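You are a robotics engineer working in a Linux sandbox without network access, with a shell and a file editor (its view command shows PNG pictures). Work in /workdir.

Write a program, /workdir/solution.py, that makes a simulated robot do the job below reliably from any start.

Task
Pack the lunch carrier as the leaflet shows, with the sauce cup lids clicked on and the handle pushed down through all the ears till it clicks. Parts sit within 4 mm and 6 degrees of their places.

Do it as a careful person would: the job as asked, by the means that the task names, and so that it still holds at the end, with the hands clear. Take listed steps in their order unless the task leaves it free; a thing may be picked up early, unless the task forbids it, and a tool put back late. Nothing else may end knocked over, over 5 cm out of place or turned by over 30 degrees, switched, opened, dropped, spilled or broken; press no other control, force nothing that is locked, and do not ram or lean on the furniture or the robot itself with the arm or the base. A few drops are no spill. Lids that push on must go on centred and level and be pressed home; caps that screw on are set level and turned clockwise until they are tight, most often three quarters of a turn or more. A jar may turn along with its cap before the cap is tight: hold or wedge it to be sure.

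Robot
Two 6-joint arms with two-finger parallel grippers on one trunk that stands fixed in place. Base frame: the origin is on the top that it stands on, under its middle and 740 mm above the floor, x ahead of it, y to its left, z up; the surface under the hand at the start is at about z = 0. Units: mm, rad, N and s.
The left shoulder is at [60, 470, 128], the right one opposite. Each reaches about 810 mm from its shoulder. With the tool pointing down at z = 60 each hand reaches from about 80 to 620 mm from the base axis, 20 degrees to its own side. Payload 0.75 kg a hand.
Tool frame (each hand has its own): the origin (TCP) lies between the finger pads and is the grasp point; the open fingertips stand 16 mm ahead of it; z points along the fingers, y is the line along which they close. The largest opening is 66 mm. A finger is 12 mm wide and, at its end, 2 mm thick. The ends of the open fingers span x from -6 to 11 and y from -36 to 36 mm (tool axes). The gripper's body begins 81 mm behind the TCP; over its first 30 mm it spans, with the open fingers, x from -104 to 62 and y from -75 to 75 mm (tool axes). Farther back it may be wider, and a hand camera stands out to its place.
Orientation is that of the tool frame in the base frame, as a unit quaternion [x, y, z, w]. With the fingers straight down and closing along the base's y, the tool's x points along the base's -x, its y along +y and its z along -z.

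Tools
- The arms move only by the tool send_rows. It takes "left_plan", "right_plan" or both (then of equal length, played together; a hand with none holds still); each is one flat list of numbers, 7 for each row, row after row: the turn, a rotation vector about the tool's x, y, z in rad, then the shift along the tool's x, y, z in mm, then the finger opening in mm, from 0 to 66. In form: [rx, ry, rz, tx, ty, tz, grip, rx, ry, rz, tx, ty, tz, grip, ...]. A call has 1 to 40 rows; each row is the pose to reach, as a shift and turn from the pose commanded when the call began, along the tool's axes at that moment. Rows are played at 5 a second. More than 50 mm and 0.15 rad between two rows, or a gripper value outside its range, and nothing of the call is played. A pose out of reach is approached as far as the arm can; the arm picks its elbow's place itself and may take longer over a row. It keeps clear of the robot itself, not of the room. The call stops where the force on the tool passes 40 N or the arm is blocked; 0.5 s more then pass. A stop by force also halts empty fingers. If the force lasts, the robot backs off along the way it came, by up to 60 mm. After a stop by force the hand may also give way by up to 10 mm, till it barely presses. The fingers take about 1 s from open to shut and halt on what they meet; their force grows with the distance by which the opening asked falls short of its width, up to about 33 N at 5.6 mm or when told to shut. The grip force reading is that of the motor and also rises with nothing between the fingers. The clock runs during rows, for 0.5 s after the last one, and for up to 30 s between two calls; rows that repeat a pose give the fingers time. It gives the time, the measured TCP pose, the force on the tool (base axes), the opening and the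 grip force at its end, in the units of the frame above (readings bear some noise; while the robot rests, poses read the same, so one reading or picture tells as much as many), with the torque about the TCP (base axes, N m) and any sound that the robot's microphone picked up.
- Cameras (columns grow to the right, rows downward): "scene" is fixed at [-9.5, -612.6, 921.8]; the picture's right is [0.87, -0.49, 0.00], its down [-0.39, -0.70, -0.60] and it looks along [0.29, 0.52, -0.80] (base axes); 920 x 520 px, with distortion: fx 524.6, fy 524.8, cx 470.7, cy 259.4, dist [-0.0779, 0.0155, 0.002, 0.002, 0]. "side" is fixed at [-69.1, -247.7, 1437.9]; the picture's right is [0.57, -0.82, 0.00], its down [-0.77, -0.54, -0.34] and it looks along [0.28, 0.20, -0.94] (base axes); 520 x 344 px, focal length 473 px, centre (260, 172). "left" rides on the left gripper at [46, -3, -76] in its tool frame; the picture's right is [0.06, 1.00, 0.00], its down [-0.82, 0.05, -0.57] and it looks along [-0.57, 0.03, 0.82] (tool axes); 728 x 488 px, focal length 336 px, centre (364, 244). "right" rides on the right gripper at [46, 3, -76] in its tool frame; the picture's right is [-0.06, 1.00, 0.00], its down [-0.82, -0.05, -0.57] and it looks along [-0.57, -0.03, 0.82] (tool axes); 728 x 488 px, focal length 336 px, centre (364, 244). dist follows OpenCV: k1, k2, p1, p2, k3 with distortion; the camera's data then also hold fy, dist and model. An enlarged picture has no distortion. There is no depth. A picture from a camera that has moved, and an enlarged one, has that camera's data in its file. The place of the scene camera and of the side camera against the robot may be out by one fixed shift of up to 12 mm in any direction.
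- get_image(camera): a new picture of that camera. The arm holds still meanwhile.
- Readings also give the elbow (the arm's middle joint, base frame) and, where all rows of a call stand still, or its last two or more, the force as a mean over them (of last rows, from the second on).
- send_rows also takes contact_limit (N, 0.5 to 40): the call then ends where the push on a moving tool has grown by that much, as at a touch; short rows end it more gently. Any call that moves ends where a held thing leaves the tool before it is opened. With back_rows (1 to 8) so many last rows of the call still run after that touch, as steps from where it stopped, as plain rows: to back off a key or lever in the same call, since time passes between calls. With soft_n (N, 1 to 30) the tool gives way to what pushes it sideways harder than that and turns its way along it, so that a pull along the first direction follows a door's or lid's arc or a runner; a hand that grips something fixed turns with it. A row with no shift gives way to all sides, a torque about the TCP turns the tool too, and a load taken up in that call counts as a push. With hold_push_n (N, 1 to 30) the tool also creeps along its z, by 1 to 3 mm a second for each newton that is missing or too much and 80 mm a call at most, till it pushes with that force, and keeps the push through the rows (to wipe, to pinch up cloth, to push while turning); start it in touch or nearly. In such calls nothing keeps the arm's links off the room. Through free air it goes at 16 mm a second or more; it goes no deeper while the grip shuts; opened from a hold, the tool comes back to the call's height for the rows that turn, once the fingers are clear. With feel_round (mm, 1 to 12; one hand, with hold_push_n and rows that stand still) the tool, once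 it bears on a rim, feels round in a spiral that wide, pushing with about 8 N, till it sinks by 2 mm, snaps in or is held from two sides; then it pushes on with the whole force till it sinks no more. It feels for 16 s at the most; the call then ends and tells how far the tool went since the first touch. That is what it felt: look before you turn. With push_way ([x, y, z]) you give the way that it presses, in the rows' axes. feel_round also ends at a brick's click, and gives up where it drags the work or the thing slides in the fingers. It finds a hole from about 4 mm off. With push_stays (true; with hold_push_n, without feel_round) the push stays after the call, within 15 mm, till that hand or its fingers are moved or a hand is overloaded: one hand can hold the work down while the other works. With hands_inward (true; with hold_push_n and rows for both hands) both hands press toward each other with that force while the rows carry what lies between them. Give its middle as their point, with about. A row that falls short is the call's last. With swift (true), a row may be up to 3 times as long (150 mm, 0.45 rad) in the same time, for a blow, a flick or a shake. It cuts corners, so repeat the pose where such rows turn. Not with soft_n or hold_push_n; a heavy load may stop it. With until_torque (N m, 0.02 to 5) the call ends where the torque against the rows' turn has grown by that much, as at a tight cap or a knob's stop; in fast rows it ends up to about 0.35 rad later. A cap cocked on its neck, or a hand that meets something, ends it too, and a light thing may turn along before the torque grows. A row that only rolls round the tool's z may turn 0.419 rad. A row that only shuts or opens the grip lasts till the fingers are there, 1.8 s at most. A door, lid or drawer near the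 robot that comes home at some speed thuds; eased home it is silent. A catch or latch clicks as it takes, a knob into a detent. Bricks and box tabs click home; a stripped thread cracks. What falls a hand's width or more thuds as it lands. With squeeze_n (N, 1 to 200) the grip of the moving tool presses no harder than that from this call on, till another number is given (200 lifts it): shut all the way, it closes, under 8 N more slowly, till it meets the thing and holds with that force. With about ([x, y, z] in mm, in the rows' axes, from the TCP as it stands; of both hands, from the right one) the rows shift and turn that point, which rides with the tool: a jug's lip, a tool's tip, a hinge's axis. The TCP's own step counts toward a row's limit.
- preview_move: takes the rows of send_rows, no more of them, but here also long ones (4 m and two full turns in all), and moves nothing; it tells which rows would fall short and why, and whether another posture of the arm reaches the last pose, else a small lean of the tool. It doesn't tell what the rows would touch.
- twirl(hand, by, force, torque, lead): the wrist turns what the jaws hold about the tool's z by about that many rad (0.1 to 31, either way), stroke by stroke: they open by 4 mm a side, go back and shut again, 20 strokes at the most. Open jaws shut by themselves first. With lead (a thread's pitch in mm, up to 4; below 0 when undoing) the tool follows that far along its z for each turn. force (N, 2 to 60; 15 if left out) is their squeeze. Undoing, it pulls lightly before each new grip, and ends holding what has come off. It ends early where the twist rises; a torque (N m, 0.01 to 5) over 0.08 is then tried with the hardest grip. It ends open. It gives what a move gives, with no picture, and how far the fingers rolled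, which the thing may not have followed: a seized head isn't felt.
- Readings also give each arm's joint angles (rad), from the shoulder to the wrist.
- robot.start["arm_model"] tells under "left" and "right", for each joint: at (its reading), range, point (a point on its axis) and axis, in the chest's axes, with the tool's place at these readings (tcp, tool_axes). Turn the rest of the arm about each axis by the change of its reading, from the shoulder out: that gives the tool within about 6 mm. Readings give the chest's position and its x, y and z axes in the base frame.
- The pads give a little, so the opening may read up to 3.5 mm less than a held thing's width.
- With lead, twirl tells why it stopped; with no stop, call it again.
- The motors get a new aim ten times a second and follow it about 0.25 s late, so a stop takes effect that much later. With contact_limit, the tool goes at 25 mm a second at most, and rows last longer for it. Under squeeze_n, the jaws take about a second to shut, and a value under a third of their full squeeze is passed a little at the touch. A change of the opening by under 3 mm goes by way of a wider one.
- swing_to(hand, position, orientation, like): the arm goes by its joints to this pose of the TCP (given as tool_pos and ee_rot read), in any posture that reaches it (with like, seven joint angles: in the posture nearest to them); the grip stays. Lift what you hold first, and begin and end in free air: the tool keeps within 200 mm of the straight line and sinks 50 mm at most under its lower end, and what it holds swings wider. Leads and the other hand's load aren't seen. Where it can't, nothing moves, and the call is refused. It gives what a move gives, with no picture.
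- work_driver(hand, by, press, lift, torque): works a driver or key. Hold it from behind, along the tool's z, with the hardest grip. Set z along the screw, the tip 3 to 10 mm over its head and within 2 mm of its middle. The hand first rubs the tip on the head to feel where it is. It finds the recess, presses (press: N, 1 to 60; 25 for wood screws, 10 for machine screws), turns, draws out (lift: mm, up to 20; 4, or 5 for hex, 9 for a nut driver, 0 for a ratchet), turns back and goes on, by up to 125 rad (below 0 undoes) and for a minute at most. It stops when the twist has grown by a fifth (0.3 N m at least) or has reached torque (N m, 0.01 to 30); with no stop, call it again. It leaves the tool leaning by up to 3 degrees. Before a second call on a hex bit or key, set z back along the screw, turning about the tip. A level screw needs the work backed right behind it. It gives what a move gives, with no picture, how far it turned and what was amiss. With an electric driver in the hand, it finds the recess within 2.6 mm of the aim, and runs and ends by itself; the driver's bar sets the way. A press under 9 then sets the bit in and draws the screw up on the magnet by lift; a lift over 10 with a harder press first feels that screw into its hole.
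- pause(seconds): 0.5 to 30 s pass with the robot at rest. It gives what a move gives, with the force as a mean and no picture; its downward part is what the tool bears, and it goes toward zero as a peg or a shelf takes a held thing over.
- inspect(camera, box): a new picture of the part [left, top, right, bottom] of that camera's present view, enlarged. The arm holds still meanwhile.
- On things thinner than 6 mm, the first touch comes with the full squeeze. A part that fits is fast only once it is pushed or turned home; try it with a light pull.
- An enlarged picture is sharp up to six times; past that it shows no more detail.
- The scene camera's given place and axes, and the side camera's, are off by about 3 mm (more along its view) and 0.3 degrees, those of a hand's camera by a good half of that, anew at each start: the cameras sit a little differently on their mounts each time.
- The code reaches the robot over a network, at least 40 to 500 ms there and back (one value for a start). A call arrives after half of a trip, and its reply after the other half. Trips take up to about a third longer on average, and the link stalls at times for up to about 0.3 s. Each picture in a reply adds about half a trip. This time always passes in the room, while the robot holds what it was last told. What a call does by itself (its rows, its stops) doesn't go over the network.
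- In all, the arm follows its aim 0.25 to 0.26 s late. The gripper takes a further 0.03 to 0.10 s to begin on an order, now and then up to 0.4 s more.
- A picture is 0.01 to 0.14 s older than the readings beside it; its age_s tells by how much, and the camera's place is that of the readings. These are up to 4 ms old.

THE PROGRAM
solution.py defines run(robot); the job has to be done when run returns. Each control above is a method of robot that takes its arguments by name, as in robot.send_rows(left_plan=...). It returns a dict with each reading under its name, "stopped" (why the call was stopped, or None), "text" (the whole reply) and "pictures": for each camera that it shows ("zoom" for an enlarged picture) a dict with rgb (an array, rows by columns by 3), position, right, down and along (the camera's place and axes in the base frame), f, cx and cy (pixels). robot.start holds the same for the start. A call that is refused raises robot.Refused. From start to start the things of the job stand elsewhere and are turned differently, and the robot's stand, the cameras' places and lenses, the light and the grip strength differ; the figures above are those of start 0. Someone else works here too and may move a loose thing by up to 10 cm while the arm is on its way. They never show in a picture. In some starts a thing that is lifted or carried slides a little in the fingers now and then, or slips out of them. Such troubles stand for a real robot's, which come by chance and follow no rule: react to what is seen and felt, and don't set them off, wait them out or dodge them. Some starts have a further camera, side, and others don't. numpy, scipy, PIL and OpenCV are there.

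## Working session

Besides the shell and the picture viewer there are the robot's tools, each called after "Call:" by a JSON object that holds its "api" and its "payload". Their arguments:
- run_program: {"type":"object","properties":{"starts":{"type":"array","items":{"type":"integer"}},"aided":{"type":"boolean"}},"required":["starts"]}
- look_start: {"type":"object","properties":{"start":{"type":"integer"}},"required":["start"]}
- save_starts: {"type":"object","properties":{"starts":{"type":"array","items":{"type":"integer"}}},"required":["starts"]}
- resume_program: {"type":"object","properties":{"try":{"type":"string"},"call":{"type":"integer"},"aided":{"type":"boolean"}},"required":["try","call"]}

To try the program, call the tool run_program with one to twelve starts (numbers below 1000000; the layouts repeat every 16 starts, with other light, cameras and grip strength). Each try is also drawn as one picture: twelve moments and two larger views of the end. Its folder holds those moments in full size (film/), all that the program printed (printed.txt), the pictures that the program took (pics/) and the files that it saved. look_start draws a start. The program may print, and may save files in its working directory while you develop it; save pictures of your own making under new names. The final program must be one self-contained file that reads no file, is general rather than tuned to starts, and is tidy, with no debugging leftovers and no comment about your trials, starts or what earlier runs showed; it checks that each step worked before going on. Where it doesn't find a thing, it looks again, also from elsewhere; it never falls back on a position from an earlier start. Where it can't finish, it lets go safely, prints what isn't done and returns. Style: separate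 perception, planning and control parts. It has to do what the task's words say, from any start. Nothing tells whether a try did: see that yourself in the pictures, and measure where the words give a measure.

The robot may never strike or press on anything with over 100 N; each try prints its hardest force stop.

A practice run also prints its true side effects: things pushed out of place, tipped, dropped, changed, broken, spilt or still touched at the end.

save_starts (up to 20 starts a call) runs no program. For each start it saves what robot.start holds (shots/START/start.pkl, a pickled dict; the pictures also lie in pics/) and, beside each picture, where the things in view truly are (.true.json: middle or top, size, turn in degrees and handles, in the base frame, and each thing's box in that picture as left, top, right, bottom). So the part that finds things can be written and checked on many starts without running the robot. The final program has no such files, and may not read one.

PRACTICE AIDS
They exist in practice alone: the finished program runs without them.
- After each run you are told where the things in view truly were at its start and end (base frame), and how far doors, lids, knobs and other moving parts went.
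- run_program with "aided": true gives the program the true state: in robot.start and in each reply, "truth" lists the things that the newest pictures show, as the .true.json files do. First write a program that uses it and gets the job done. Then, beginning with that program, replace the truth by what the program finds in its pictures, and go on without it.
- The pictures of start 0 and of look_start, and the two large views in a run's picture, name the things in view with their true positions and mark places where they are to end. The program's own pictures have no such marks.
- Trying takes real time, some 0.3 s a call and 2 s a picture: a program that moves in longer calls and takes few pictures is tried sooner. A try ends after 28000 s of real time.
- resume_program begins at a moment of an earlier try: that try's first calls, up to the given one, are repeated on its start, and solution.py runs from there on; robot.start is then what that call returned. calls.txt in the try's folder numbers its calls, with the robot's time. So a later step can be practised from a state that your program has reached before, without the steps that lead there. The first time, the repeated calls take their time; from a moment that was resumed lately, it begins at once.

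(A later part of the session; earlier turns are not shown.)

```bash
cd /workdir && cat src/30_parts.py
```

```text
# ======================================================================================
# Perception: the parts
# ======================================================================================

def tone(view, name):
    """One of the picture's features as an image with values of about 0 to 1."""
    if name not in view.tones:
        r, g, b = cv2.split(cv2.GaussianBlur(view.rgb.astype(np.float32), (0, 0), 0.7) + 8)
        wr, wg, wb = np.exp(view.wood)

        def redder():
            return (r - g) / np.maximum(r - b, 0.3 * (wr - wb)) - (wr - wg) / (wr - wb)

        def slopes():
            return [cv2.Sobel(np.log(c + 25), cv2.CV_32F, dx, 1 - dx) for c in (r, g, b) for dx in (0, 1)]

        view.tones[name] = {
            "contrast": lambda: np.log1p(2 * np.linalg.norm(slopes(), axis=0)),
            "light": lambda: g / wg,
            "steel": lambda: b / wg,
            "navy": lambda: ramp(b / r, 0.65, 1.0) * ramp(g / wg, 1.1, 0.75),
            "pale": lambda: ramp(abs(np.log(r / b)), 0.7, 0.4) * ramp(g / wg, 0.6, 0.9),
            "red": lambda: ramp((r - 1.7 * g + 0.7 * b) / r, 0.3, 0.7) * ramp(b / r, 0.75, 0.6),
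            "teal": lambda: ramp((g - r) / wg, 0.1, 0.6),
            "yellow": lambda: ramp(redder(), -0.12, -0.2) * ramp(b / g, 0.6, 0.4),
            "rosewood": lambda: ramp(redder(), 0.03, 0.11) * ramp(redder(), 0.38, 0.3) * ramp(b / r, 0.75, 0.6),
            "warm": lambda: ramp(b / r, 0.8, 0.4),
            "crust": lambda: ramp((r + 2 * g - 3 * b) / (wr + 2 * wg - 3 * wb), 0.95, 1.6),
        }[name]().astype(np.float32)
    return view.tones[name]


class Edge:
    """A stretch of a part's outline: a thin line of a tone, or the border of an area of it.

    The tone lies to the left of the tangents; a border is shifted to the right by swell."""

    def __init__(self, points, tangents, name, line=0.0, swell=0.0, least=0.15):
        self.points, self.tangents = points, np.broadcast_to(tangents, points.shape)
        self.name, self.line, self.swell, self.least = name, line, swell, least

    @staticmethod
    def circle(radius, z, name, count=90, **more):
        angles = np.linspace(0, 2 * np.pi, count, endpoint=False)
        return Edge(radius * heading(angles) + z * UP, heading(angles + np.pi / 2), name, **more)

    @staticmethod
    def strokes(ends, name, count=6, **more):
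        ends = np.array(ends, float)
        points = np.linspace(ends[:, 0], ends[:, 1], count, axis=1).reshape(-1, 3)
        return Edge(points, np.repeat(unit(ends[:, 1] - ends[:, 0]), count, 0), name, **more)

    @staticmethod
    def silhouette(body, eye, name, count=70, **more):
        """The outline of a convex cloud of points as seen from the eye."""
        along = unit(body.mean(0) - eye)
        right = unit(np.cross(along, (0.6, 0.8, 0.01)))
        flat = (body - eye) @ np.c_[right, np.cross(right, along)] / ((body - eye) @ along)[:, None]
        corners = cv2.convexHull((1000 * flat).astype(np.float32), returnPoints=False)[:, 0]
        corners = np.r_[corners, corners[0]]
        run = np.r_[0, np.cumsum(np.linalg.norm(np.diff(flat[corners], axis=0), axis=1))]
        at = np.interp(np.linspace(0, run[-1], count, endpoint=False), run, np.arange(len(run)))
        sides = np.diff(body[corners], axis=0)[at.astype(int)]
        return Edge(body[corners[at.astype(int)]] + sides * (at % 1)[:, None], unit(sides), name, **more)

    def only(self, keep):
        return Edge(self.points[keep], self.tangents[keep], self.name, self.line, self.swell, self.least)

    def match(self, pose, view, reach):
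        """Looks for the edge within reach mm of its expected place.

        Gives rows of (part point, normal and offset of the plane it was seen in), scaled by their
        precision, and how many points were in sight."""
        world = pose @ self.points
        ahead = (view.pose.inv @ world)[:, 2] > 20
        if not ahead.any():
            return np.zeros((0, 7)), 0
        world, tangents = world[ahead], self.tangents[ahead] @ pose.R.T
        rays = world - view.pose.p
        distance = np.linalg.norm(rays, axis=1, keepdims=True)
        across = unit(np.cross(rays, tangents))
        pixel = float(np.median(distance)) / view.focal[0]
        step = max(pixel / 2, 0.1)
        side = int(round(max(self.line + pixel, 1.3 * pixel, 0.5) / step))
        offsets = step * np.arange(-int(reach / step) - side - 1, int(reach / step) + side + 2)
        probes = world[:, None] + across[:, None] * (offsets + self.swell)[:, None]
        values, seen = view.read(tone(view, self.name), view.project(probes))
        values = cv2.blur(values, (side // 2 * 2 + 1, 1))
        before, middle, after = values[:, :-2 * side], values[:, side:-side], values[:, 2 * side:]
        response = middle - (before + after) / 2 - abs(before - after) / 3 if self.line else before - after
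        offsets = offsets[side:-side]
        best = 1 + (response * (1 - 0.4 * (offsets / offsets[-1]) ** 2))[:, 1:-1].argmax(1)
        low, top, high = (response[np.arange(len(best)), best + i] for i in (-1, 0, 1))
        found = offsets[best] + step * np.clip(0.5 * (high - low) / np.maximum(2 * top - low - high, 1e-6), -1, 1)
        normals = unit(np.cross(rays + across * found[:, None], tangents))
        planes = np.c_[normals, normals @ view.pose.p] / np.hypot(0.15 + distance / 2500, 0.3 * pixel)
        seen = (seen & ~view.screen(view.pose.inv @ probes) if view.screen else seen).all(1)
        good = seen & (top > self.least) & (abs(found) < reach)
        return np.c_[self.points[ahead], planes][good], int(seen.sum())


def fit_outline(shape, pose, views, spread, reaches=(5.0, 2.5, 1.5)):
    """Fits a shape's outline to the pictures; spread is the doubt about its pose, as a twist.

    Gives the pose, the share of the outline in sight that agrees with it, and the pose's covariance."""
    prior, x = np.diag(np.array(spread, float) ** -2.0), np.zeros(6)
    for reach in reaches:
        now = pose.moved(x)
        matches = [edge.match(now, view, reach) for view in views for edge in shape.outline(now.inv @ view.pose.p)]
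        matches = [(rows, count) for rows, count in matches if count]
        if sum(len(rows) for rows, _ in matches) < 12:
            return pose, 0.0, np.linalg.inv(prior)
        rows = np.vstack([rows for rows, _ in matches])

        def misses(x):
            return (pose.moved(x) @ rows[:, :3] * rows[:, 3:6]).sum(1) - rows[:, 6]

        x, info = robust_solve(misses, x, 4 * prior, [2 * reach, reach, reach / 1.5, reach / 1.5])
    share = (abs(misses(x)) < 2.5).sum() / sum(count for _, count in matches)
    return pose.moved(x), share, np.linalg.inv(info / 4 + prior)


class Map:
    """Pictures laid over each other as seen from above, at the height of a part's telling feature."""

    def __init__(self, views, area, z, step):
        self.step = step
        self.grid = level_grid(np.add(area, (-70, 70, -70, 70)), z, step).astype(np.float32)
        self.layers = []
        for view in views:
            pixels = view.project(self.grid).astype(np.float32)
            span = ((self.grid - view.pose.p) ** 2).sum(-1) / max(view.pose.p[2] - z, 1.0) / view.focal[0]
            weight = view.read(view.free, pixels)[1] * ramp(span, 1.8 + step, 1.2).astype(np.float32)
            self.layers.append((view, pixels, weight))
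        self.weight = sum(weight for _, _, weight in self.layers)
        self.seen = (self.weight > 0.1).astype(np.float32)

    def tone(self, name, prepare=lambda image: image):
        total = sum(weight * prepare(view.read(tone(view, name), pixels)[0]) for view, pixels, weight in self.layers)
        return total / (self.weight + 0.03 * min(len(self.layers), 12))

    def offsets(self, reach):
        steps = self.step * np.arange(-int(reach / self.step) - 1, int(reach / self.step) + 2)
        return np.meshgrid(steps, steps, indexing="ij")

    def mean(self, image, mask, least=0.55):
        """The image's mean under a sliding mask, lessened where little of the mask is in sight."""
        kernel = (mask / mask.sum()).astype(np.float32)
        total, seen = (cv2.filter2D(a, -1, kernel, borderType=cv2.BORDER_CONSTANT) for a in (image * self.seen, self.seen))
        return total / np.maximum(seen, least)

    def ring(self, image, inner, outer, least=0.55):
        radius = np.hypot(*self.offsets(outer))
        return self.mean(image, (radius >= inner) & (radius <= outer), least)

    def bar(self, image, length, width, border):
        """How well a bar of this size stands out at its best turn, and that turn."""
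        x, y = self.offsets(np.hypot(length, width) / 2 + 3 * border)
        turns, scores = np.radians(np.arange(0, 180, 12)), []
        for turn in turns:
            out = np.maximum(abs(x * np.cos(turn) + y * np.sin(turn)) - length / 2,
                             abs(y * np.cos(turn) - x * np.sin(turn)) - width / 2)
            scores.append(self.mean(image, out < 0, 0.8) - self.mean(image, abs(out - 1.5 * border) < border / 2, 0.3))
        return np.max(scores, 0), turns[np.argmax(scores, 0)]


def widened(image):
    return cv2.dilate(image, cv2.getStructuringElement(cv2.MORPH_CROSS, (3, 3)))


def thin_lines(image):
    lines = cv2.morphologyEx(image, cv2.MORPH_TOPHAT, cv2.getStructuringElement(cv2.MORPH_ELLIPSE, (7, 7)))
    return widened(ramp(lines, 0.08, 0.25))


def spindle(stations, z, flatness=1.0):
    """Points on a round body along the x axis; stations are (x, radius) for one half of it."""
    angles = np.linspace(0, 2 * np.pi, 32, endpoint=False)
    return np.array([(sign * x, radius * np.cos(a), z + flatness * radius * np.sin(a))
                     for x, radius in stations for sign in (-1, 1) for a in angles])


class Shape:
    """What a kind of part looks like. Its origin is the middle of its foot.

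    score() tells where a map at the height level, with cells step mm wide, shows it (above least);
    outline() gives the edges that a camera sees from a place in the part's own frame."""

    step, least = 2.0, 0.4
    round = clicks = False
    foot = 0.0
    play_in_hand = (3, 1.0, 3, 0.04, 0.08, 0.02)

    def hull(self):
        return np.vstack([Edge.circle(self.radius, z, "", 12).points for z in (0, self.height)])

    def columns(self):
        """Upright cylinders that enclose the part, as rows of x, y, top and radius."""
        return np.array([[0, 0, self.height, self.radius]])

    def feet(self):
        """The points that have to be over their places when the part is set down."""
        return np.outer([0] if self.round else [-1, 1], (self.radius, 0, 0))

    def like_turns(self):
        """Turns about the upright that leave it as it is."""
        return np.radians(np.arange(0, 360, 15 if self.round else 180))

    def turn(self, pose, views):
        return pose

    def rest(self, pose, views):
        return pose


class Tin(Shape):
    """A tin; its x axis runs through the ears."""

    radius, height, level = 62.0, 52.0, 51.0
    RIM, BEAD, FLOOR, PITCH, DIVIDER, EAR = 59.25, 1.75, 7.0, 46.3, 36.5, 42.0

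    def __init__(self, colour, divided=True):
        self.colour, self.divided = colour, divided

    def score(self, chart):
        navy = chart.tone("navy", widened)
        rim = chart.ring(navy, 58, 60.5, 0.45) - chart.ring(navy, 49, 53, 0.2)
        return rim * ramp(chart.ring(chart.tone("pale"), 50, 55, 0.2), 0.2, 0.5), None

    def columns(self):
        return np.array([[0, 0, self.height, self.radius], [60, 0, self.EAR, 14], [-60, 0, self.EAR, 14]])

    def _clear_of_wall(self, points, eye):
        on_rim = points + (eye - points) * (self.level - points[..., 2:]) / (eye[2] - points[..., 2:])
        return np.linalg.norm(on_rim[..., :2], axis=-1)

    def hides(self, points, eye):
        """Which points in the tin lie behind its wall or its divider."""
        way = points[..., 1] / (points[..., 1] - eye[1] + 1e-9)
        behind = (way > 0) & (way < 1) & (points[..., 2] + way * (eye[2] - points[..., 2]) < self.DIVIDER + 1)
        return behind | (points[..., 2] < self.level) & (self._clear_of_wall(points, eye) > 56.5)

    def marks(self, eye):
        """The edges that tell how the tin is turned."""
        bars = [[(68.6, -8, self.EAR), (68.6, 8, self.EAR)]] + [[(62.5, y, self.EAR), (66.5, y, self.EAR)] for y in (-10.2, 10.2)]
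        ears = Edge.strokes(np.vstack([bars, np.multiply(bars, (-1, -1, 1))]), "steel", line=1.0, least=0.08)
        edges = [ears.only(self._clear_of_wall(ears.points, eye) > 62.5)]
        if self.divided:
            wall = Edge.strokes([[(-53, 0, self.DIVIDER), (53, 0, self.DIVIDER)]], "light", 40, line=1.0, least=0.03)
            edges.append(wall.only(self._clear_of_wall(wall.points, eye) < 55))
        return edges

    def outline(self, eye):
        return [Edge.circle(self.RIM, 50.9, "light", swell=-self.BEAD)] + self.marks(eye)

    def turn(self, pose, views):
        """The pose turned about the tin's axis to where its marks show best."""
        def strength(turned, view):
            total = 0.0
            for edge in self.marks(turned.inv @ view.pose.p):
                if len(edge.points):
                    sides = edge.points[:, None] + np.cross(edge.tangents, UP)[:, None] * np.array([[-3], [0], [3]])
                    values, seen = view.read(tone(view, edge.name), view.project(turned @ sides))
                    lines = values[:, 1] - 0.75 * values[:, ::2].max(1) - 0.25 * values[:, ::2].min(1)
                    total += (np.clip(lines, -0.05, 0.2) * seen.all(1)).sum()
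            return total

        tried = [pose.turned(turn) for turn in np.radians(np.arange(-90, 90, 1.5))]
        return max(tried, key=lambda turned: sum(strength(turned, view) for view in views))

    def likeness(self, pose, views):
        """How much of the wall in sight has this tin's colour."""
        total, count = 0.0, 1
        for view in views:
            wall, eye = Edge.circle(59, 26, self.colour).points, pose.inv @ view.pose.p
            wall = wall[((eye - wall)[:, :2] * wall[:, :2]).sum(1) > 59 * 0.25 * eye[2]]
            if len(wall):
                values, seen = view.read(tone(view, self.colour), view.project(pose @ wall)[None])
                total, count = total + values[seen].sum(), count + seen.sum()
        return total / count


class LyingCup(Shape):
    """A cup on its side, whose wall mirrors the ceiling in a band; its x axis points out of its mouth."""

    radius, height, level, step = 27.0, 43.0, 40.0, 1.0
    WALL, END = 21.0, 15.3
    BODY = spindle([(END, WALL)], WALL)

    def like_turns(self):
        return [0.0]

    def score(self, chart):
        pale = chart.tone("pale")
        return chart.ring(pale, 0, 13, 0.7) - chart.ring(pale, 29, 35, 0.2), None

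    def outline(self, eye):
        middle, edges = np.arctan2(eye[1], eye[2] - self.WALL) / 2, []
        for sign in (-1, 1):
            angles = middle + sign * np.linspace(-0.82, 0.82, 24)
            arc = np.c_[np.full(24, sign * self.END), self.WALL * np.sin(angles), self.WALL * (1 + np.cos(angles))]
            edges += [Edge(arc[3:-3], unit(np.gradient(arc, axis=0))[3:-3], "pale"),
                      Edge.strokes([arc[-1] * [(0.7, 1, 1), (-0.7, 1, 1)]], "pale", least=0.08)]
        return edges

    def turn(self, pose, views):
        """The pose turned to fit the band, with the plainer end as the bottom."""
        def mouth(turned, view):
            disc = self.BODY[32:] * (1, 0.75, 0.75) + UP * self.WALL / 4
            values, seen = view.read(tone(view, "steel"), view.project(turned @ disc)[None])
            facing = unit(turned.inv @ view.pose.p - disc.mean(0))[0]
            return seen.all() * ramp(facing, 0.25, 0.6) * np.clip(values.std() / values.mean() - 0.2, -0.1, 0.1)

        fits = [fit_outline(self, pose.turned(turn), views, (4, 4, 0.1, 1e-4, 1e-4, 0.2)) for turn in np.arange(0, 3.1, 0.35)]
        pose = max(fits, key=lambda fit: fit[1])[0]
        return max((pose, pose.turned(np.pi)), key=lambda turned: sum(mouth(turned, view) for view in views))


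class UpturnedCup(Shape):
    radius, height, level, step, round = 22.0, 31.0, 31.0, 1.0, True
    BODY = np.vstack([Edge.circle(21.0, z, "", 32).points for z in (0, 31)])

    def score(self, chart):
        pale = chart.tone("pale")
        return chart.ring(pale, 0, 18, 0.7) - chart.ring(pale, 25, 31, 0.2), None

    def outline(self, eye):
        return [Edge.circle(20.0, self.height, "pale", 60)]


class Cup(Shape):
    radius, height, level, step, round = 22.0, 31.0, 31.0, 1.0, True

    def score(self, chart):
        lines = chart.tone("steel", thin_lines)
        return chart.ring(lines, 20.7, 21.9, 0.7) - 1.5 * chart.ring(lines, 0, 16, 0.2), None

    def outline(self, eye):
        return [Edge.circle(21.3, self.height, "steel", 60, line=0.7, least=0.08)]


class PackedCup(Cup):
    def score(self, chart):
        warm = chart.tone("warm") - chart.tone("red")
        return chart.ring(warm, 0, 19, 0.7) - chart.ring(warm, 22, 26, 0.2), None

    def outline(self, eye):
        return [Edge.circle(20.5, self.height, "warm", 60)]


class CupLid(Shape):
    radius, height, level, round, clicks = 25.0, 11.5, 7.0, True, True
    SEAT = 23.0

    def score(self, chart):
        red = chart.tone("red")
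        return chart.ring(red, 0, 23, 0.7) - chart.ring(red, 29, 36, 0.2), None

    def outline(self, eye):
        top, foot = (Edge.circle(self.radius, z, "red", 60) for z in (self.height - 0.5, 0.5))
        facing = top.points[:, :2] @ eye[:2] > self.radius ** 2
        shiny = unit(eye - foot.points)[:, 2] > 0.88
        return [top.only(~facing), foot.only(facing & ~shiny)]


class TinLid(Shape):
    radius, height, level, round = 61.0, 34.0, 10.0, True

    def score(self, chart):
        teal = chart.tone("teal")
        return chart.ring(teal, 25, 57) - chart.ring(teal, 63, 70, 0.2), None

    def outline(self, eye):
        return [Edge.circle(59.0, 7.3, "teal")]


class Roll(Shape):
    """A spring roll; its x axis runs along it."""

    radius, height, level = 38.0, 25.0, 14.0
    play_in_hand = (3, 0.2, 2, 1e-4, 0.05, 0.003)
    TONE, DISH = "crust", 4.0
    BODY = spindle([(10, 15), (31, 14.8), (35.5, 13), (38, 6)], 12.5, 25 / 30)

    def columns(self):
        return np.array([[x, 0, self.height, 17] for x in (-24, 0, 24)])

    def score(self, chart):
        return chart.bar(chart.tone(self.TONE), 68, 22, 8)

    def outline(self, eye):
        return [Edge.silhouette(self.BODY, eye, self.TONE)]

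    def rest(self, pose, views):
        """The pose at the height of what the roll lies on: the pale dish or the table."""
        beside = pose @ Edge.strokes([[(-25, y, 0), (25, y, 0)] for y in (-28, 28)], "").points
        reads = [view.read(tone(view, "pale"), view.project(beside)[None]) for view in views]
        pale = sum(values[seen].sum() for values, seen in reads) > 0.3 * sum(seen.sum() for _, seen in reads)
        return pose.raised(self.DISH * pale - pose.p[2])


class RollOnEdge(Roll):
    height, level = 30.0, 17.0
    BODY = (Roll.BODY - 12.5 * UP)[:, [0, 2, 1]] + 15 * UP


class PackedRoll(Roll):
    TONE = "warm"
    BODY = spindle([(10, 15), (31, 14.8), (36, 12.5)], 12.5, 25 / 30)
    rest = Shape.rest


class Handle(Shape):
    """The carrier's handle; its origin lies between the tips of its legs and its x axis runs through them."""

    radius, height, level, least, foot, clicks = 66.0, 194.0, 184.5, 0.35, 10.0, True
    SEAT = 19.0
    GRIP = spindle([(0, 9.5), (25, 9.2), (52, 7.5)], level)

    LEGS = np.array([[(x + dx, sign * y, z) for y, z in ((2, 0), (7, 15), (7, 184)) for sign in (-1, 1)
                      for dx in (-1.25, 1.25)] for x in (-64.75, 64.75)])
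    BAR = np.array([(x, y, z) for x in (-63.5, 63.5) for y in (-7, 7) for z in (153.5, 156)])

    def hull(self):
        return np.array([(x, y, z) for x in (-66, 66) for y in (-7, 7) for z in (0, 100, self.height)], float)

    def columns(self):
        return np.array([[x, 0, self.height, 16] for x in np.linspace(-56, 56, 6)])

    def score(self, chart):
        return chart.bar(chart.tone("rosewood"), 104, 15, 8)

    def outline(self, eye):
        return [Edge.silhouette(self.GRIP, eye, "rosewood")]


class WholeHandle(Handle):
    """The handle with its legs, which mirror their surroundings and show only by their edges."""

    def steel(self, eye):
        return [Edge.silhouette(body, eye, "contrast", 90, line=0.5, least=0.1) for body in (*self.LEGS, self.BAR)]

    def outline(self, eye):
        return super().outline(eye) + self.steel(eye)

    def swing(self, pose, views):
        """The pose swung about the grip to where the legs show best."""
        pivot = UP * self.level
        swings = rot(np.radians([(x, y, 0) for x in np.arange(-12, 12.1, 0.3) for y in np.arange(-6, 6.1, 0.2)]))
        score = 0.0
        for view in views:
            points = np.vstack([edge.points for edge in self.steel(pose.inv @ view.pose.p)[:2]])
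            swung = pose @ ((points - pivot) @ swings.transpose(0, 2, 1) + pivot)
            values, seen = view.read(tone(view, "contrast"), view.project(swung))
            score += (np.minimum(values, 1.0) * seen).sum(1)
        return pose @ Pose(pivot, swings[np.argmax(score)]) @ Pose(-pivot)


UPSETS = {Cup: (UpturnedCup(), LyingCup()), Roll: (RollOnEdge(),)}


def candidates(shape, views, area=WORK_AREA, foot=0.0):
    """Poses at which the pictures show the shape, each with its score, the likeliest first."""
    chart = Map(views, area, foot + shape.level, shape.step)
    score, turns = shape.score(chart)
    x, y = chart.grid[..., 0], chart.grid[..., 1]
    score = score * ((x > area[0]) & (x < area[1]) & (y > area[2]) & (y < area[3]))
    found = []
    while score.max() > shape.least:
        at = np.unravel_index(score.argmax(), score.shape)
        found.append((score[at], Pose.flat((x[at], y[at], foot), 0.0 if turns is None else turns[at])))
        score = score * (np.hypot(x - x[at], y - y[at]) > shape.radius)
    return found
```

```bash
cd /workdir && cat src/35_scene.py
```

```text
def find_leaflet(views):
    """The middle of the leaflet's foot, with x pointing away from the robot, or None."""
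    chart = Map(views, (480, 700, -550, 550), 0.0, 4.0)
    pale, (x, y), best = chart.tone("pale"), chart.offsets(210), (0.35, None)
    for turn in np.radians(np.arange(-24, 25, 3)):
        beyond = np.where(abs(y * np.cos(turn) - x * np.sin(turn)) < 205, x * np.cos(turn) + y * np.sin(turn), 99)
        score = chart.mean(pale, abs(beyond - 12) < 12, 0.8) - chart.mean(pale, abs(beyond + 12) < 12, 0.5)
        if score.max() > best[0]:
            best = score.max(), Pose.flat(chart.grid.reshape(-1, 3)[score.argmax()], turn)
    return best[1]


def find_bare_places(views):
    """Points of the table with no dish or other pale thing round them."""
    chart = Map(views, WORK_AREA, 0.0, 4.0)
    bare = (chart.ring(chart.tone("pale"), 0, 45) < 0.15) & (chart.ring(chart.seen, 0, 45, 1.0) > 0.9)
    return chart.grid[::3, ::3][bare[::3, ::3]].astype(float)


class Part:
    """A thing of the job: where it belongs, and where it stands or how it sits in a hand.

    It is packed from when it enters the carrier, even if it is still held.
    After a fall it may be upset, which is the shape that it then shows."""

    def __init__(self, name, shape, base=None, seat=(0, 0, 0), turn=0.0, packed_shape=None, tin=None):
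        self.name, self.shapes = name, (shape, packed_shape or shape)
        self.base, self.seat, self.tin = base, Pose.flat(seat, turn), tin
        self.pose = self.grip = self.arm = self.cover = self.upset = None
        self.packed = self.clicked = self.askew = False
        self.lean, self.tried_grasps, self.tries = None, [], 0

    @property
    def shape(self):
        return self.upset or self.shapes[self.packed]

    @property
    def place(self):
        """Where it belongs; a lid that has clicked takes its cup along to the cup's place."""
        if self.base is None:
            return self.seat
        return (self.base.place if self.clicked and self.tin else self.base.pose) @ self.seat

    def sits(self, slack):
        """Whether it is in its place; a slack of 1 allows as much as the task does."""
        if self.cover and (self.cover.clicked or self.cover.packed and not self.cover.grip):
            return True
        if not self.packed or self.grip or self.askew or self.shape.clicks and not self.clicked:
            return False
        turn = 0.0 if self.shape.round else abs(wrap(self.pose.yaw - self.place.yaw, np.pi))
        return not self.base or gap(self.pose, self.place) < 4 * slack and np.degrees(turn) < (6 if self.tin else 3) * slack

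    @property
    def done(self):
        given_up = self.tries >= 5 and self.packed and not self.grip and self.clicked == self.shape.clicks
        return given_up or self.sits(0.9 if self.tries >= 3 or self.cover and self.cover.tries else 0.7)

    def sight(self, views):
        return [view.into(self.tin) for view in views] if self.packed and self.tin else views

    def refit(self, views, guess=None, least=0.45):
        """Refines the pose of the standing part; tells whether the pictures show it there."""
        spread = (4, 4, 1e-3, 1e-4, 1e-4, 1e-4 if self.shape.round else 0.06)
        guess = self.shape.rest(guess or self.pose, views)
        pose, share, covariance = fit_outline(self.shape, guess, self.sight(views), spread)
        if share < least or covariance[0, 0] + covariance[1, 1] > 1.5 ** 2:
            return False
        before = (self.pose or pose).yaw
        self.pose = Pose.flat(pose.p, before + (0 if self.shape.round else wrap(pose.yaw - before, np.pi)))
        return True

    def refit_grip(self, views):
        """Refines how the part sits in the hand, from pictures told in the tool's frame."""
        best, shape = (0.35, None), self.shapes[self.packed or isinstance(self.shape, Handle)]
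        for doubt, reaches, cost in ((0.1, (1.5, 1.5), 0.0), (1, (5, 2.5, 1.5), 0.04), (3, (14, 8, 5, 2.5, 1.5), 0.12)):
            if best[0] < 0.9 - cost:
                grip, share, _ = fit_outline(shape, self.grip, views, np.multiply(doubt, shape.play_in_hand), reaches)
                if share - cost > best[0]:
                    best = share - cost, grip
        self.grip = best[1] or self.grip
        return best[1] is not None

    def find_legs(self, views):
        """Finds how the whole handle sits in the hand, from pictures told in the tool's frame."""
        top, whole = self.shapes
        grip = fit_outline(top, self.grip, views, (4, 4, 4, 1e-3, 1e-3, 1e-3), (8, 4, 2))[0]
        grip, share, _ = fit_outline(whole, whole.swing(grip, views), views, (3, 3, 3, 0.03, 0.03, 0.03), (2.5, 1.5, 1))
        if share < 0.45:
            raise Trouble("the legs of the handle are not to be seen")
        self.grip = grip


class Scene:
    """All the parts, as the leaflet arranges them, and what else stands on the table."""

    def __init__(self):
        on_top = UP * Tin.PITCH
        teal = Part("teal tin", Tin("teal"), seat=(220, 0, 0))
        cream = Part("cream tin", Tin("pale"), teal, on_top)
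        yellow = Part("yellow tin", Tin("yellow", divided=False), cream, on_top)
        cups = [Part("sauce cup", Cup(), teal, (0, y, Tin.FLOOR), np.pi / 2, PackedCup(), teal) for y in (28.3, -28.3)]
        for cup in cups:
            cup.cover = Part("sauce cup lid", CupLid(), cup, UP * CupLid.SEAT, tin=teal)
        cup_lids = [cup.cover for cup in cups]
        rolls = [Part("spring roll", Roll(), cream, (0, y, Tin.FLOOR), 0.0, PackedRoll(), cream) for y in (24, -24)]
        self.lid = Part("tin lid", TinLid(), yellow, on_top)
        self.handle = Part("carrier handle", Handle(), yellow, UP * Handle.SEAT - 2 * on_top, 0.0, WholeHandle())
        self.tins = [teal, cream, yellow]
        self.in_order = [teal, *cups, *cup_lids, cream, *rolls, yellow, self.lid, self.handle]
        self.parts = [teal, yellow, cream, self.handle, self.lid, *cup_lids, *cups, *rolls]
        self.leaflet = self.holder = self.bare = None

    @property
    def top(self):
        """The highest tin of the carrier."""
        return self.tins[max(sum(tin.packed and not tin.grip for tin in self.tins) - 1, 0)]

    @property
    def crown(self):
        """The carrier's highest tin, or its lid once that is on."""
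        return self.lid if self.lid.packed and not self.lid.grip else self.top

    @property
    def work_level(self):
        return self.top.pose if self.top.packed and not self.top.grip else self.top.seat

    def to_do(self):
        return [part for part in self.in_order[self.in_order.index(self.crown):] if not part.done]

    def doubtful(self):
        return [part for part in self.in_order if part.packed and not part.sits(1.0)]

    def missing(self):
        return [part for part in self.parts if part.pose is None]

    def columns(self, without=()):
        """Upright cylinders round all that stands on the table, as rows of x, y, top and radius."""
        bodies = [(part.pose, part.shape.columns()) for part in self.parts
                  if part.pose and not part.grip and part not in without]
        if self.holder:
            bodies.append((self.holder, np.array([[x, y, 50, 21] for x in np.linspace(-75, 75, 9) for y in (-18, 18)])))
        return np.vstack([np.zeros((0, 4))] + [np.c_[pose @ rows[:, :3], rows[:, 3]] for pose, rows in bodies])

    def search(self, part, views, area=WORK_AREA):
        """Looks for the part in an area, leaving out the places of other parts."""
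        shape, views = part.shape, part.sight(views)
        others = self.columns([other for other in self.parts if other is part or part.packed and other.name != part.name])
        for _, pose in candidates(shape, views, area, part.pose.p[2] if part.packed else shape.foot):
            if (np.hypot(*(others[:, :2] - pose.p[:2]).T) < others[:, 3] + 8).any() and part is not self.handle:
                continue
            if part.pose is None and part in self.tins and shape.likeness(pose, views) < 0.12:
                continue
            pose = fit_outline(shape, pose, views, (5, 5, 0.1, 1e-4, 1e-4, 0.1), (8.0, 4.0))[0]
            if part.refit(views, shape.turn(pose, views)):
                return True
        return False

    def follow(self, part, views):
        """Finds the part again, at its place or as far off as somebody may have moved it."""
        (x, y), reach = part.pose.p[:2], 35 if part.packed and part.tin else 140
        area = (x - reach, x + reach, y - reach, y + reach)
        return part.refit(views) or not part.upset and self.search(part, views, area)

    def find(self, part, views):
        """Like follow, but a part that is not seen counts as missing."""
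        if not self.follow(part, views):
            if not any(other.base is part and other.packed for other in self.parts) and not part.clicked:
                part.pose, part.packed = None, False
            raise Trouble(f"the {part.name} is not to be seen")

    def refresh(self, views):
        for part in self.parts:
            if part.pose and not part.packed and not part.grip:
                self.follow(part, views)

    def survey(self, views):
        self.leaflet = self.leaflet or find_leaflet(views[4:])
        self.bare = find_bare_places(views)
        self.refresh(views)
        for part in self.missing():
            for upset in (None, *UPSETS.get(type(part.shapes[0]), ())) if part.arm else [None]:
                part.upset = upset
                if self.search(part, views):
                    break
                part.upset = None
        if self.handle.pose and not self.handle.grip and not self.handle.packed:
            self.holder = self.handle.pose.raised(-Handle.foot)

    def follow_carrier(self, views):
        """Finds the carrier again; all that sits in it has moved along."""
        crown = self.crown
        before = crown.pose
        self.find(crown, views)
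        for part in self.in_order:
            if part.packed and not part.grip and part is not crown and (part.tin is crown or not crown.askew):
                part.pose = crown.pose @ before.inv @ part.pose

    def check_carrier(self, views):
        """Goes over the carrier and all that lies open in it, where a missing part may lie too."""
        for part in self.missing():
            if self.crown in (part.base, part.tin):
                part.pose, part.packed = part.place, True
                if not self.follow(part, views) or gap(part.pose, part.place) > 35:
                    part.pose, part.packed = None, False
        crown = self.crown
        pose = fit_outline(crown.shape, crown.pose, views, (3, 3, 3, 0.05, 0.05, 0.05), (8, 5, 2.5, 1.5))[0]
        crown.askew = bool(crown.base) and pose.tilt > 0.03 and pose.p[2] > crown.pose.p[2] + 0.7
        self.follow_carrier(views)
        for part in self.in_order:
            if part.packed and part.tin is crown and not (part.cover and part.cover.packed) and not crown.askew:
                self.find(part, views)
                if part.clicked:
                    part.base.pose = part.pose @ part.seat.inv

    def check_handle(self, views):
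        """Notes whether the handle stands at its full depth."""
        handle = self.handle
        pose, share, _ = fit_outline(handle.shape, handle.place, views, (2, 2, 3, 0.02, 0.02, 0.02))
        handle.pose, handle.askew = handle.place, share < 0.3 or pose.p[2] > handle.place.p[2] + 4
```

```bash
cd /workdir && cat src/40_plan.py src/50_control.py
```

```text
# ======================================================================================
# Planning
# ======================================================================================

class Grasp:
    """How a kind of part is held: the tool's pose in the part's frame, and the fingers' figures.

    A lean is a pair of turns about the fingertips, round the tool's x and y. An upset part is taken
    with one of the leans and is the right way up, or falls so, at the lean called righting."""

    PAD_MIDDLE = 2.5
    SOME = (0, -0.25, 0.25, -0.47, 0.47)

    def __init__(self, tips, width, opening, weight, release=7.0, squeeze=200.0, leans=((0,), SOME), righting=None):
        self.tips, self.width, self.widest, self.weight = np.array(tips, float), width, opening, weight
        self.release, self.squeeze, self.righting = release, squeeze, righting
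        self.leans = [(x, y) for x in leans[0] for y in leans[1]]

    def tool(self, lean=None):
        x, y = lean or self.leans[0]
        return pointing(self.tips, 0.0) @ Pose(R=rot((x, 0, 0)) @ rot((0, y, 0))) @ Pose((-self.PAD_MIDDLE, 0, -TIP))

    def opening(self, lean=None):
        """How far the fingers open for it; a hand that leans otherwise than usual is short of room."""
        return self.width + 6 if lean else self.widest

    def fits(self, width):
        """Whether fingers that halt at this width hold the part."""
        return max(self.width - 6, 0.5) < width < self.width + 3


def grasp_of(part):
    shape, cramped = part.upset or part.shapes[0], part.packed
    if isinstance(shape, LyingCup):
        return Grasp((-2, 0, 15), 43, 62, 0.4, 18, 12, (Grasp.SOME, (0.55, 0.25, 0)), righting=(0, -1.0))
    if isinstance(shape, UpturnedCup):
        return Grasp((-4, 0, 11), 43, 62, 0.4, 6, 12, ((0,), (0.55,)), righting=(0, -1.0))
    if isinstance(shape, RollOnEdge):
        return Grasp((0, 0, 16.5), 30, 37, 0.3, 4, 12, ((0.75,), (0,)), righting=(-0.8, 0))
    if isinstance(shape, Tin) and shape.divided:
        return Grasp((0, 0, 26), 2, 10, 2.0, 8) if cramped else Grasp((0, 0, 22), 2, 20, 2.0, 14)
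    if isinstance(shape, Tin):
        return Grasp((0, Tin.RIM, 33), 3, 18, 2.5, 12)
    if isinstance(shape, Cup):
        return Grasp((0, 0, 22), 43, 52 if cramped else 62, 0.4, squeeze=7)
    if isinstance(shape, CupLid):
        return Grasp((0, 0, 4.5), 50, 58 if cramped else 66, 0.1)
    if isinstance(shape, Roll) and cramped:
        return Grasp((0, 0, 16.5), 30, 34, 0.3, 4, 7)
    if isinstance(shape, Roll):
        return Grasp((0, 0, 12.5), 30, 42, 0.3, 4, 12, (Grasp.SOME, Grasp.SOME))
    if isinstance(shape, TinLid):
        return Grasp((0, 0, 19), 24, 50, 1.0, 20)
    lean = 0.6 * part.arm.outward
    return Grasp((0, 13 * np.sin(lean), shape.level - 13 * np.cos(lean)), 18, 50, 1.2, 25, leans=((-lean,), (0,)))


def hand_points(opening):
    """Points on the gripper's body and fingers in the tool frame."""
    rails = max(44 + opening / 2, 62)
    widths = {-106: 30, -78: 30, -50: 45, -26: rails, 0: rails, 28: rails, 45: 45, 65: 20}
    body = [(x, y, z) for x, half in widths.items() for y in np.linspace(-half, half, 6) for z in (-78, -110, -145)]
    return np.vstack([body, *finger_points(opening)])


class Planner:
    """Chooses grasps, places and ways that keep the arms clear of everything."""

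    ENOUGH, PADDING, TOUCH = 25.0, 4.0, 1000.0
    # Poses of the left hand, mirrored for the right: place, heading of the camera, lean and its heading.
    SURVEY = [((300, 330, 280), 90, 0, 0), ((340, 300, 290), 0, 12, 0), ((130, 240, 290), 0, 12, 90),
              ((280, 165, 290), -90, 0, 0), ((380, 150, 290), -165, 22, -45)]
    SURVEY_SHIFTS = [(0, 0, 0), (30, 60, -35), (-25, 110, -20)]

    def __init__(self, scene, arms):
        self.scene, self.arms, self.surveys = scene, arms, 0
        feet = [(*arm.chain.shoulder[:2], top, radius) for arm in arms for top, radius in ((18, 115), (170, 82))]
        self.fixed = np.array([(0, 0, 2000, 28), (0, 0, 90, 55), *feet], float)

    def room(self, points, without=()):
        """How far each point is from the nearest obstacle."""
        columns = np.vstack([self.fixed, self.scene.columns(without)])
        beside = np.linalg.norm(points[:, None, :2] - columns[:, :2], axis=-1) - columns[:, 3]
        room = np.maximum(beside, points[:, 2:] - columns[:, 2]).min(1)
        if self.scene.leaflet:
            x, y, z = (self.scene.leaflet.inv @ points).T
            room = np.minimum(room, np.max([abs(y) - 240, z - 270, 0.45 * z - 0.89 * x], 0))
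        return room

    def clearance(self, arm, q, opening, without=(), floor=-np.inf):
        """The least room round the hand, the forearm and what the hand holds."""
        tool, (elbow, wrist) = arm.model.tool(q), arm.chain.frames(q)[1][[2, 4]]
        points = tool @ np.vstack([hand_points(opening)] + ([arm.held.grip @ arm.held.shape.hull()] if arm.held else []))
        return min(self.room(points, without).min(), points[:, 2].min() - floor,
                   self.room(np.linspace(wrist, elbow, 8)[:5], without).min() - 40)

    def merit(self, arm, pose, opening, without=()):
        """How safely the arm takes a pose; far below zero if it would touch something."""
        q = arm.model.joints(pose)
        if q is None:
            return -np.inf
        room = self.clearance(arm, q, opening, without)
        return (min(room, 35) - self.TOUCH * (room < -self.PADDING) - 2 * abs(q[5])
                - 100 * max(0.3 - arm.chain.margin(q), 0) - 50 * (arm.model.joints(pose.raised(75)) is None))

    def face(self, arm, part):
        """Turns the part's frame, as far as its symmetry allows, to where it is best gripped.

        The part is given a lean only where the hand does not get at it in the usual way."""
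        part.lean = None
        if part.packed:
            return
        grasp = grasp_of(part)
        frames = [part.pose.turned(turn) for turn in part.shape.like_turns()]

        def way(frame, lean):
            tool = frame @ grasp.tool(lean)
            failures = sum(np.linalg.norm(tool.twist_to(other) * (1, 1, 1, 60, 60, 60)) < 12 for other in part.tried_grasps)
            unusual = np.linalg.norm(grasp.tool().twist_to(grasp.tool(lean))[3:])
            return self.merit(arm, tool, grasp.opening(lean), [part]) - 100 * unusual - 10 * failures ** 2, frame, lean

        ways = [way(frame, None) for frame in frames]
        if max(merit for merit, _, _ in ways) < -self.TOUCH / 2 or len(part.tried_grasps) > 1:
            ways += [way(frame, lean) for frame in frames for lean in grasp.leans[1:]]
        merit, part.pose, part.lean = max(ways, key=lambda way: way[0])
        if merit < -self.TOUCH / 2:
            raise Trouble(f"the {arm.side} hand does not get at the {part.name}")

    def turn_seat(self, arm, height):
        """Turns the held part's place, as far as its symmetry allows, to where the arm reaches it best."""
        part = arm.held
        turns = np.radians(np.arange(0, 360, 30 if part is self.scene.lid else 180))
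        poses = [part.place.turned(turn).raised(height) @ part.grip.inv for turn in turns]
        part.seat = part.seat.turned(turns[np.argmax([self.merit(arm, pose, arm.width) for pose in poses])])

    def arm_for(self, part):
        if part.packed:
            return part.arm
        return min(self.arms, key=lambda arm: np.hypot(*(part.pose.p - arm.chain.shoulder)[:2]))

    def survey_poses(self):
        """Poses for both hands from which they see the table, other ones at each call."""
        shift = self.SURVEY_SHIFTS[self.surveys % len(self.SURVEY_SHIFTS)]
        self.surveys += 1
        return [[pointing(np.add(place, shift) * (1, arm.outward, 1), *np.radians(angles) * (arm.outward, 1, arm.outward))
                 for arm in self.arms] for place, *angles in self.SURVEY]

    def over_work(self, arm):
        """A pose from which the hand's camera sees into the carrier."""
        over = pointing(self.scene.work_level.p, arm.pose.yaw + np.pi) @ Pose((20, 0, 0))
        return next((pose for pose in map(over.raised, range(190, 90, -15)) if arm.model.joints(pose) is not None), arm.pose)

    def overlook(self, arm, part):
        """A pose above the grasp from which the hand's camera sees the whole part."""
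        grasp = part.pose @ grasp_of(part).tool(part.lean)
        over = Pose(np.r_[part.pose.p[:2], grasp.p[2]], grasp.R) @ Pose((0.35 * part.shape.radius, 0, 0))
        poses = map(over.raised if part is self.scene.handle else over.backed, np.arange(45 + 2 * part.shape.radius, 40, -15.0))
        return next((pose for pose in poses if arm.model.joints(pose) is not None), grasp.raised(50))

    def lookout(self, arm):
        """A pose out of the other arm's way from which the hand's camera sees the work."""
        place = self.scene.work_level.p * (1, 1, 0.8) + (10, 345 * arm.outward, 255)
        return pointing(place, -arm.outward * np.pi / 2, 0.26)

    def side_lookouts(self, arm):
        """Poses from which the hand's camera sees the handle over the carrier; the last faces its broad side."""
        carrier, poses = self.scene.tins[0].pose, {}
        for turn in np.arange(-0.45, 1.0, 0.1):
            side = carrier.yaw + np.pi / 2 * np.sign(arm.outward * np.cos(carrier.yaw)) + arm.outward * turn
            pose = pointing(carrier.p + 320 * heading(side) + 320 * UP, side + np.pi, 0.5)
            q = arm.model.joints(pose.raised(15))
            if q is not None and self.clearance(arm, q, OPEN) > self.ENOUGH and turn < min(poses, default=1) + 1.2:
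                poses[turn] = pose
        if not poses:
            raise Trouble(f"the {arm.side} hand finds no view of the handle")
        return [poses[turn] for turn in (max(poses), min(poses), min(poses, key=lambda turn: abs(turn - 0.17)))]

    def is_free(self, spot):
        return self.room(spot.p[None] - 99 * UP)[0] > Tin.radius + 10

    def work_spot(self, tin):
        """A free place for the carrier that both arms reach well, turned for the arm that sets the handle."""
        places = level_grid((150, 340, -110, 90), 0, 5.0).reshape(-1, 3)
        setter = self.arm_for(self.scene.handle)
        cost = 4 * np.maximum(Tin.radius + 45 - self.room(places + 5 * UP - 99 * UP, [tin]), 0)
        cost += 0.1 * np.linalg.norm(places - tin.pose.p, axis=1) + 2 * np.maximum(200 - np.linalg.norm(places, axis=1), 0)
        for arm in self.arms:
            far = np.linalg.norm((places - arm.chain.shoulder)[:, :2], axis=1)
            cost += 0.05 * np.maximum(far - 480, 0) ** 2
        place = places[cost.argmin()]
        return Pose.flat(place, np.arctan2(*(place - setter.chain.shoulder)[1::-1]) - np.pi / 2)

    def resting_place(self, arm):
        """A pose on the table at which to let go of the held part, so that it can be taken in the usual way."""
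        part, grasp, attitude = arm.held, grasp_of(arm.held), Pose()
        if not part.upset and not part.lean and part.pose.p[2] < part.shape.foot + 5:
            return part.pose
        if part.upset:
            attitude = grasp.tool(grasp.righting) @ part.grip
            attitude = attitude.raised(2.5 - (attitude @ part.shape.BODY)[:, 2].min())

        def merit(frame):
            tools = (pointing(grasp.tips + TIP * UP, 0.0), attitude @ part.grip.inv)
            return min(self.merit(arm, frame @ tool, OPEN) for tool in tools)

        places = self.scene.bare[self.room(self.scene.bare - 99 * UP) > part.shape.radius + 30]
        for place in sorted(places, key=lambda place: np.linalg.norm(place - part.pose.p)):
            frame = max((Pose.flat(place, part.pose.yaw + turn) for turn in np.arange(0, 6.2, 0.785)), key=merit)
            if merit(frame) > 20:
                return frame @ attitude
        return part.pose

    def route(self, arm, goal):
        """Legs of joint angles that lead to the goal: up and in, across, then out and down."""
        end = arm.model.joints(goal)
        if end is None:
            raise Trouble(f"the {arm.side} arm does not reach that far")
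        start, opening = arm.pose, max(arm.width, arm.opening)
        enough = min([self.ENOUGH] + [self.clearance(arm, q, opening, floor=0) - 3 for q in (arm.q, end)])

        def drawn_in(pose, height, reach):
            out = (pose.p - arm.chain.shoulder) * (1, 1, 0)
            return Pose(pose.p - unit(out) * max(np.linalg.norm(out) - reach, 0), pose.R).raised(max(height - pose.p[2], 0))

        def length(stops):
            return np.linalg.norm(np.diff([pose.p for pose in (start, *stops, goal)], axis=0), axis=1).sum()

        lowest, best = min(start.p[2], goal.p[2]), (-np.inf, None)
        ways = [(drawn_in(start, height, reach), drawn_in(goal, height, reach))
                for height in np.arange(lowest, max(lowest, 380) + 1, 35) for reach in (999, 430, 340, 250)]
        for first, second in sorted(ways, key=length):
            if arm.model.joints(first) is None or arm.model.joints(second) is None:
                continue
            up, down = arm.line(first), arm.line(second, end)[::-1] + [end]
            across = list(np.linspace(up[-1], down[0], 3 + int(abs((down[0] - up[-1]) * (20, 20, 15, 8, 8, 5)).max())))
            room = min(self.clearance(arm, q, opening, floor=0) for q in up + across + down)
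            if room > best[0]:
                best = room, [up, across, down]
            if room >= enough:
                break
        if best[0] < min(enough, 5):
            raise Trouble(f"the {arm.side} arm finds no clear way")
        return best[1]


# ======================================================================================
# Control
# ======================================================================================

class Arm:
    """Moves one soft arm to true poses, allowing for its joints' sag and friction."""

    STIFFNESS = np.array([43.0, 265.0, 227.0, 78.0, 37.0, 10.0])
    FINEST = np.array([0.6, 0.8, 0.8, 1.2, 1.2, 2.5]) / 1000

    def __init__(self, robot, side):
        self.robot, self.side = robot, side
        start = robot.start
        self.chain = Chain(start["arm_model"][side], np.array(start["chest position"]))
        self.outward = np.sign(self.chain.shoulder[1])
        self.opening, self.load, self.heard = OPEN, 0.0, ""
        self.held = self.partner = self.view = None
        self.surprise = np.zeros((3, 6))
        self.take(start)
        self.model = Calibration(self.chain, self.chain.tool(self.q).inv @ View(start["pictures"][side]).pose)
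        self.aim = self.q - self._lag(self.q, np.zeros(6, int))

    def take(self, reply):
        """Joins the pose and joint readings of a reply into one set of joint angles."""
        q = np.array(reply[self.side + "_joint angles"])[Chain.JOINTS]
        read = Pose(reply[self.side + "_tool_pos"], Rotation.from_quat(reply[self.side + "_ee_rot"]).as_matrix())
        tool, J = self.chain.jacobian(q)
        gain = J.T / np.r_[[0.1] * 3, [0.001] * 3] ** 2
        self.q = q + np.linalg.solve(gain @ J + np.eye(6) / 0.0006 ** 2, gain @ tool.twist_to(read))
        self.width = reply[self.side + "_width"]

    @property
    def pose(self):
        return self.model.tool(self.q)

    @property
    def goal(self):
        """The pose at which the held part is in its place."""
        return self.held.place @ self.held.grip.inv

    @property
    def heard_click(self):
        return "snap" in self.heard or "click" in self.heard

    @property
    def heard_slip(self):
        return "left the tool" in self.heard

    def _give(self, q, newtons, point=(0, 0, 0)):
        """How far the joints give way under a downward force at a point of the tool."""
        tool, points, axes = self.chain.frames(q)
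        return newtons * (axes * np.cross(UP, tool @ point - points)).sum(1) / 1000 / self.STIFFNESS

    def _lag(self, q, way):
        """Where the joints come to rest against their aim after moving this way (-1, 0 or 1 each)."""
        friction = np.array([5.0, 4.5 + 1.3 * abs(self.chain.weight_torques(q)[1]), 7.5, 3.0, 4.0, 5.0]) / 1000
        sag = np.array([0, 1, 1, 0, 0, 0]) * (0.004 + friction)
        return sag - way * friction + self._give(q, self.load) + self.surprise[way, np.arange(6)]

    def aims_along(self, legs, pace=1.0):
        """Aims that lead smoothly along legs (lists of joint angles), and the way each joint goes last."""
        aims, last, lag, way = [], self.q, self.q - self.aim, np.zeros(6, int)
        for number, leg in enumerate(legs):
            path = np.array([last, *leg])
            tools = [self.chain.tool(q) for q in path]
            twists = [a.twist_to(b) for a, b in zip(tools, tools[1:])]
            run = np.cumsum([0] + [1e-6 + max(np.linalg.norm(t[:3]), 320 * np.linalg.norm(t[3:])) for t in twists])
            if run[-1] < 1 and (aims or number < len(legs) - 1):
                continue
            count = int(max(4 + np.sqrt(run[-1]) / pace, 2 + run[-1] / 26))
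            moving = np.ptp(path, axis=0) > self.FINEST
            for share in np.sin(np.linspace(0, np.pi / 2, count + 1)[1:]) ** 2:
                q = np.where(moving, [np.interp(share * run[-1], run, angles) for angles in path.T], last)
                way = np.where(moving, np.sign(q - last), way).astype(int)
                lag = lag + 0.4 * moving * (self._lag(q, way) - lag)
                aims.append(q - lag)
                last = q
        return aims, way

    def adapt(self, goal, way, before):
        """Learns from where a free move ended."""
        miss = (self.q - goal) * (way != 0)
        stuck = (way != 0) & ((self.q - before) * way < 0.3 * abs(goal - before))
        miss = np.clip(0.35 * miss - 0.001 * way * stuck, -0.004, 0.004)
        self.surprise += 0.4 * miss
        self.surprise[way, np.arange(6)] += 0.6 * miss
        self.surprise = np.clip(self.surprise, -0.025, 0.025)

    def rows(self, aims):
        origin = self.chain.tool(self.aim).inv
        steps = [origin @ self.chain.tool(aim) for aim in aims]
        return [float(v) for step in steps for v in (*rotvec(step.R), *step.p, self.opening)]

    def stopped_at(self, aims):
        """The aim that holds after a stop: the one on the way that lies nearest to the tool."""
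        tool = self.chain.tool(self.q - self._lag(self.q, np.zeros(6, int)))
        on_the_way = np.vstack([np.linspace(a, b, 12) for a, b in zip([self.aim, *aims], aims)])
        return min(on_the_way, key=lambda aim: np.linalg.norm(self.chain.tool(aim).twist_to(tool) * (1, 1, 1, 50, 50, 50)))

    def line(self, goal, start=None):
        """Joint angles along the straight way to a pose."""
        path = [self.q if start is None else start]
        start = self.model.tool(path[0])
        twist = start.twist_to(goal)
        count = 1 + int(max(np.linalg.norm(twist[:3]) / 15, np.linalg.norm(twist[3:]) / 0.12))
        for i in range(count):
            path.append(self.model.joints(start.moved(twist * (i + 1) / count), path[-1]))
            if path[-1] is None:
                raise Trouble(f"the {self.side} arm does not reach that far")
        return path[1:]

    def go(self, *goals, pace=1.0, free=True):
        """Moves in straight lines through poses; free tells that nothing is touched."""
        legs = [self.line(goals[0])]
        for goal in goals[1:]:
            legs.append(self.line(goal, legs[-1][-1]))
        follow({self: legs}, pace, free)

    def miss(self, goal, point=(0, 0, 0)):
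        """How far a point of the tool is from where it would be at the goal."""
        return self.pose @ point - goal @ point

    def aside(self, goal):
        """How far the tool, or the foot of what it holds, is beside where it would be at the goal."""
        points = self.held.grip @ self.held.shape.feet() if self.held else np.zeros((1, 3))
        return np.hypot(*self.miss(goal, points)[:, :2].T).max()

    def settle(self, goal, within=0.8, tries=6):
        """Comes down to a pose, again and again till it ends near enough."""
        for _ in range(tries):
            self.go(*([goal] if self.miss(goal)[2] > 5 else [goal.raised(9), goal]))
            if self.aside(goal) < within:
                return

    def sink_to(self, goal):
        """Goes straight down to the height of a pose, touching what is in the way."""
        self.go(self.pose.raised(-self.miss(goal)[2]), free=False)

    def lower(self, goal):
        """Sinks toward the height of a pose in short steps, till something is in the way."""
        height = self.miss(goal)[2]
        for left in np.linspace(height, 0, 2 + int(abs(height) / 10))[1:]:
            self.sink_to(goal.raised(left))
            if self.miss(goal)[2] > left + 4:
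                return

    def press(self, newtons, point=(0, 0, 0)):
        """Presses down harder by so much with a point of the tool."""
        give = self._give(self.q, newtons, point)
        play({self: [self.aim + give * share for share in (*np.linspace(0, 1, 4 + int(abs(newtons) / 3))[1:], 1)]})

    def grip(self, opening, squeeze=200.0):
        self.opening = min(opening, OPEN)
        play({self: [self.aim] * 2}, squeeze_n=squeeze)

    def withdraw(self, opening):
        """Opens the fingers that far and draws them back; they open fully in the next move."""
        self.load = 0.0
        self.grip(opening)
        self.go(self.pose.backed(45))
        self.opening = OPEN

    def look(self, table):
        """A picture of the hand's camera with its true pose, which also refines the calibration."""
        reply = self.robot.pause(seconds=0.5)
        self.take(reply)
        self.partner.take(reply)
        view = self._view(self.robot.get_image(camera=self.side)["pictures"][self.side])
        covariance = table.register(view, self.model.expect_camera(self.q)[1])
        if covariance is not None:
            self.model.learn(self.q, view.pose, covariance)
        view.pose = self.pose @ self.model.mount()
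        if view.wood is None:
            view.wood = table.wood
        self.view = view
        return view

    def look_closely(self, points):
        """An enlarged picture of what lies at these points."""
        box = self.view.within(self.view.pose @ (self.pose @ self.model.mount()).inv).box_around(points)
        return self._view(self.robot.inspect(camera=self.side, box=box)["pictures"]["zoom"])

    def _view(self, picture):
        view = View(picture)
        view.pose, view.wood = self.pose @ self.model.mount(), self.view and self.view.wood
        view.hide_fingers(self.pose, self.width)
        return view


def play(aims, **options):
    """Plays rows for one or both arms together; aims maps each arm to its list."""
    length = max(len(own) for own in aims.values())
    first = next(iter(aims))
    for start in range(0, length, 40):
        part = {arm: (own + own[-1:] * (length - len(own)))[start:start + 40] for arm, own in aims.items()}
        reply = first.robot.send_rows(**{arm.side + "_plan": arm.rows(own) for arm, own in part.items()}, **options)
        stopped = reply["stopped"] or "out of reach" in reply["text"] and "a pose is out of reach"
        for arm in (first, first.partner):
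            arm.take(reply)
        for arm, own in part.items():
            arm.aim = arm.q if "now the measured one" in reply["text"] else arm.stopped_at(own) if stopped else own[-1]
            arm.heard += reply["text"]
        if stopped:
            raise Trouble(stopped)


def follow(legs, pace=1.0, free=True):
    """Leads one or both arms along their ways; legs maps each arm to its lists of joint angles."""
    plans = {arm: (arm.q, *arm.aims_along(own, pace)) for arm, own in legs.items()}
    play({arm: aims for arm, (_, aims, _) in plans.items()})
    if free:
        for arm, (before, _, way) in plans.items():
            arm.adapt(legs[arm][-1][-1], way, before)
```

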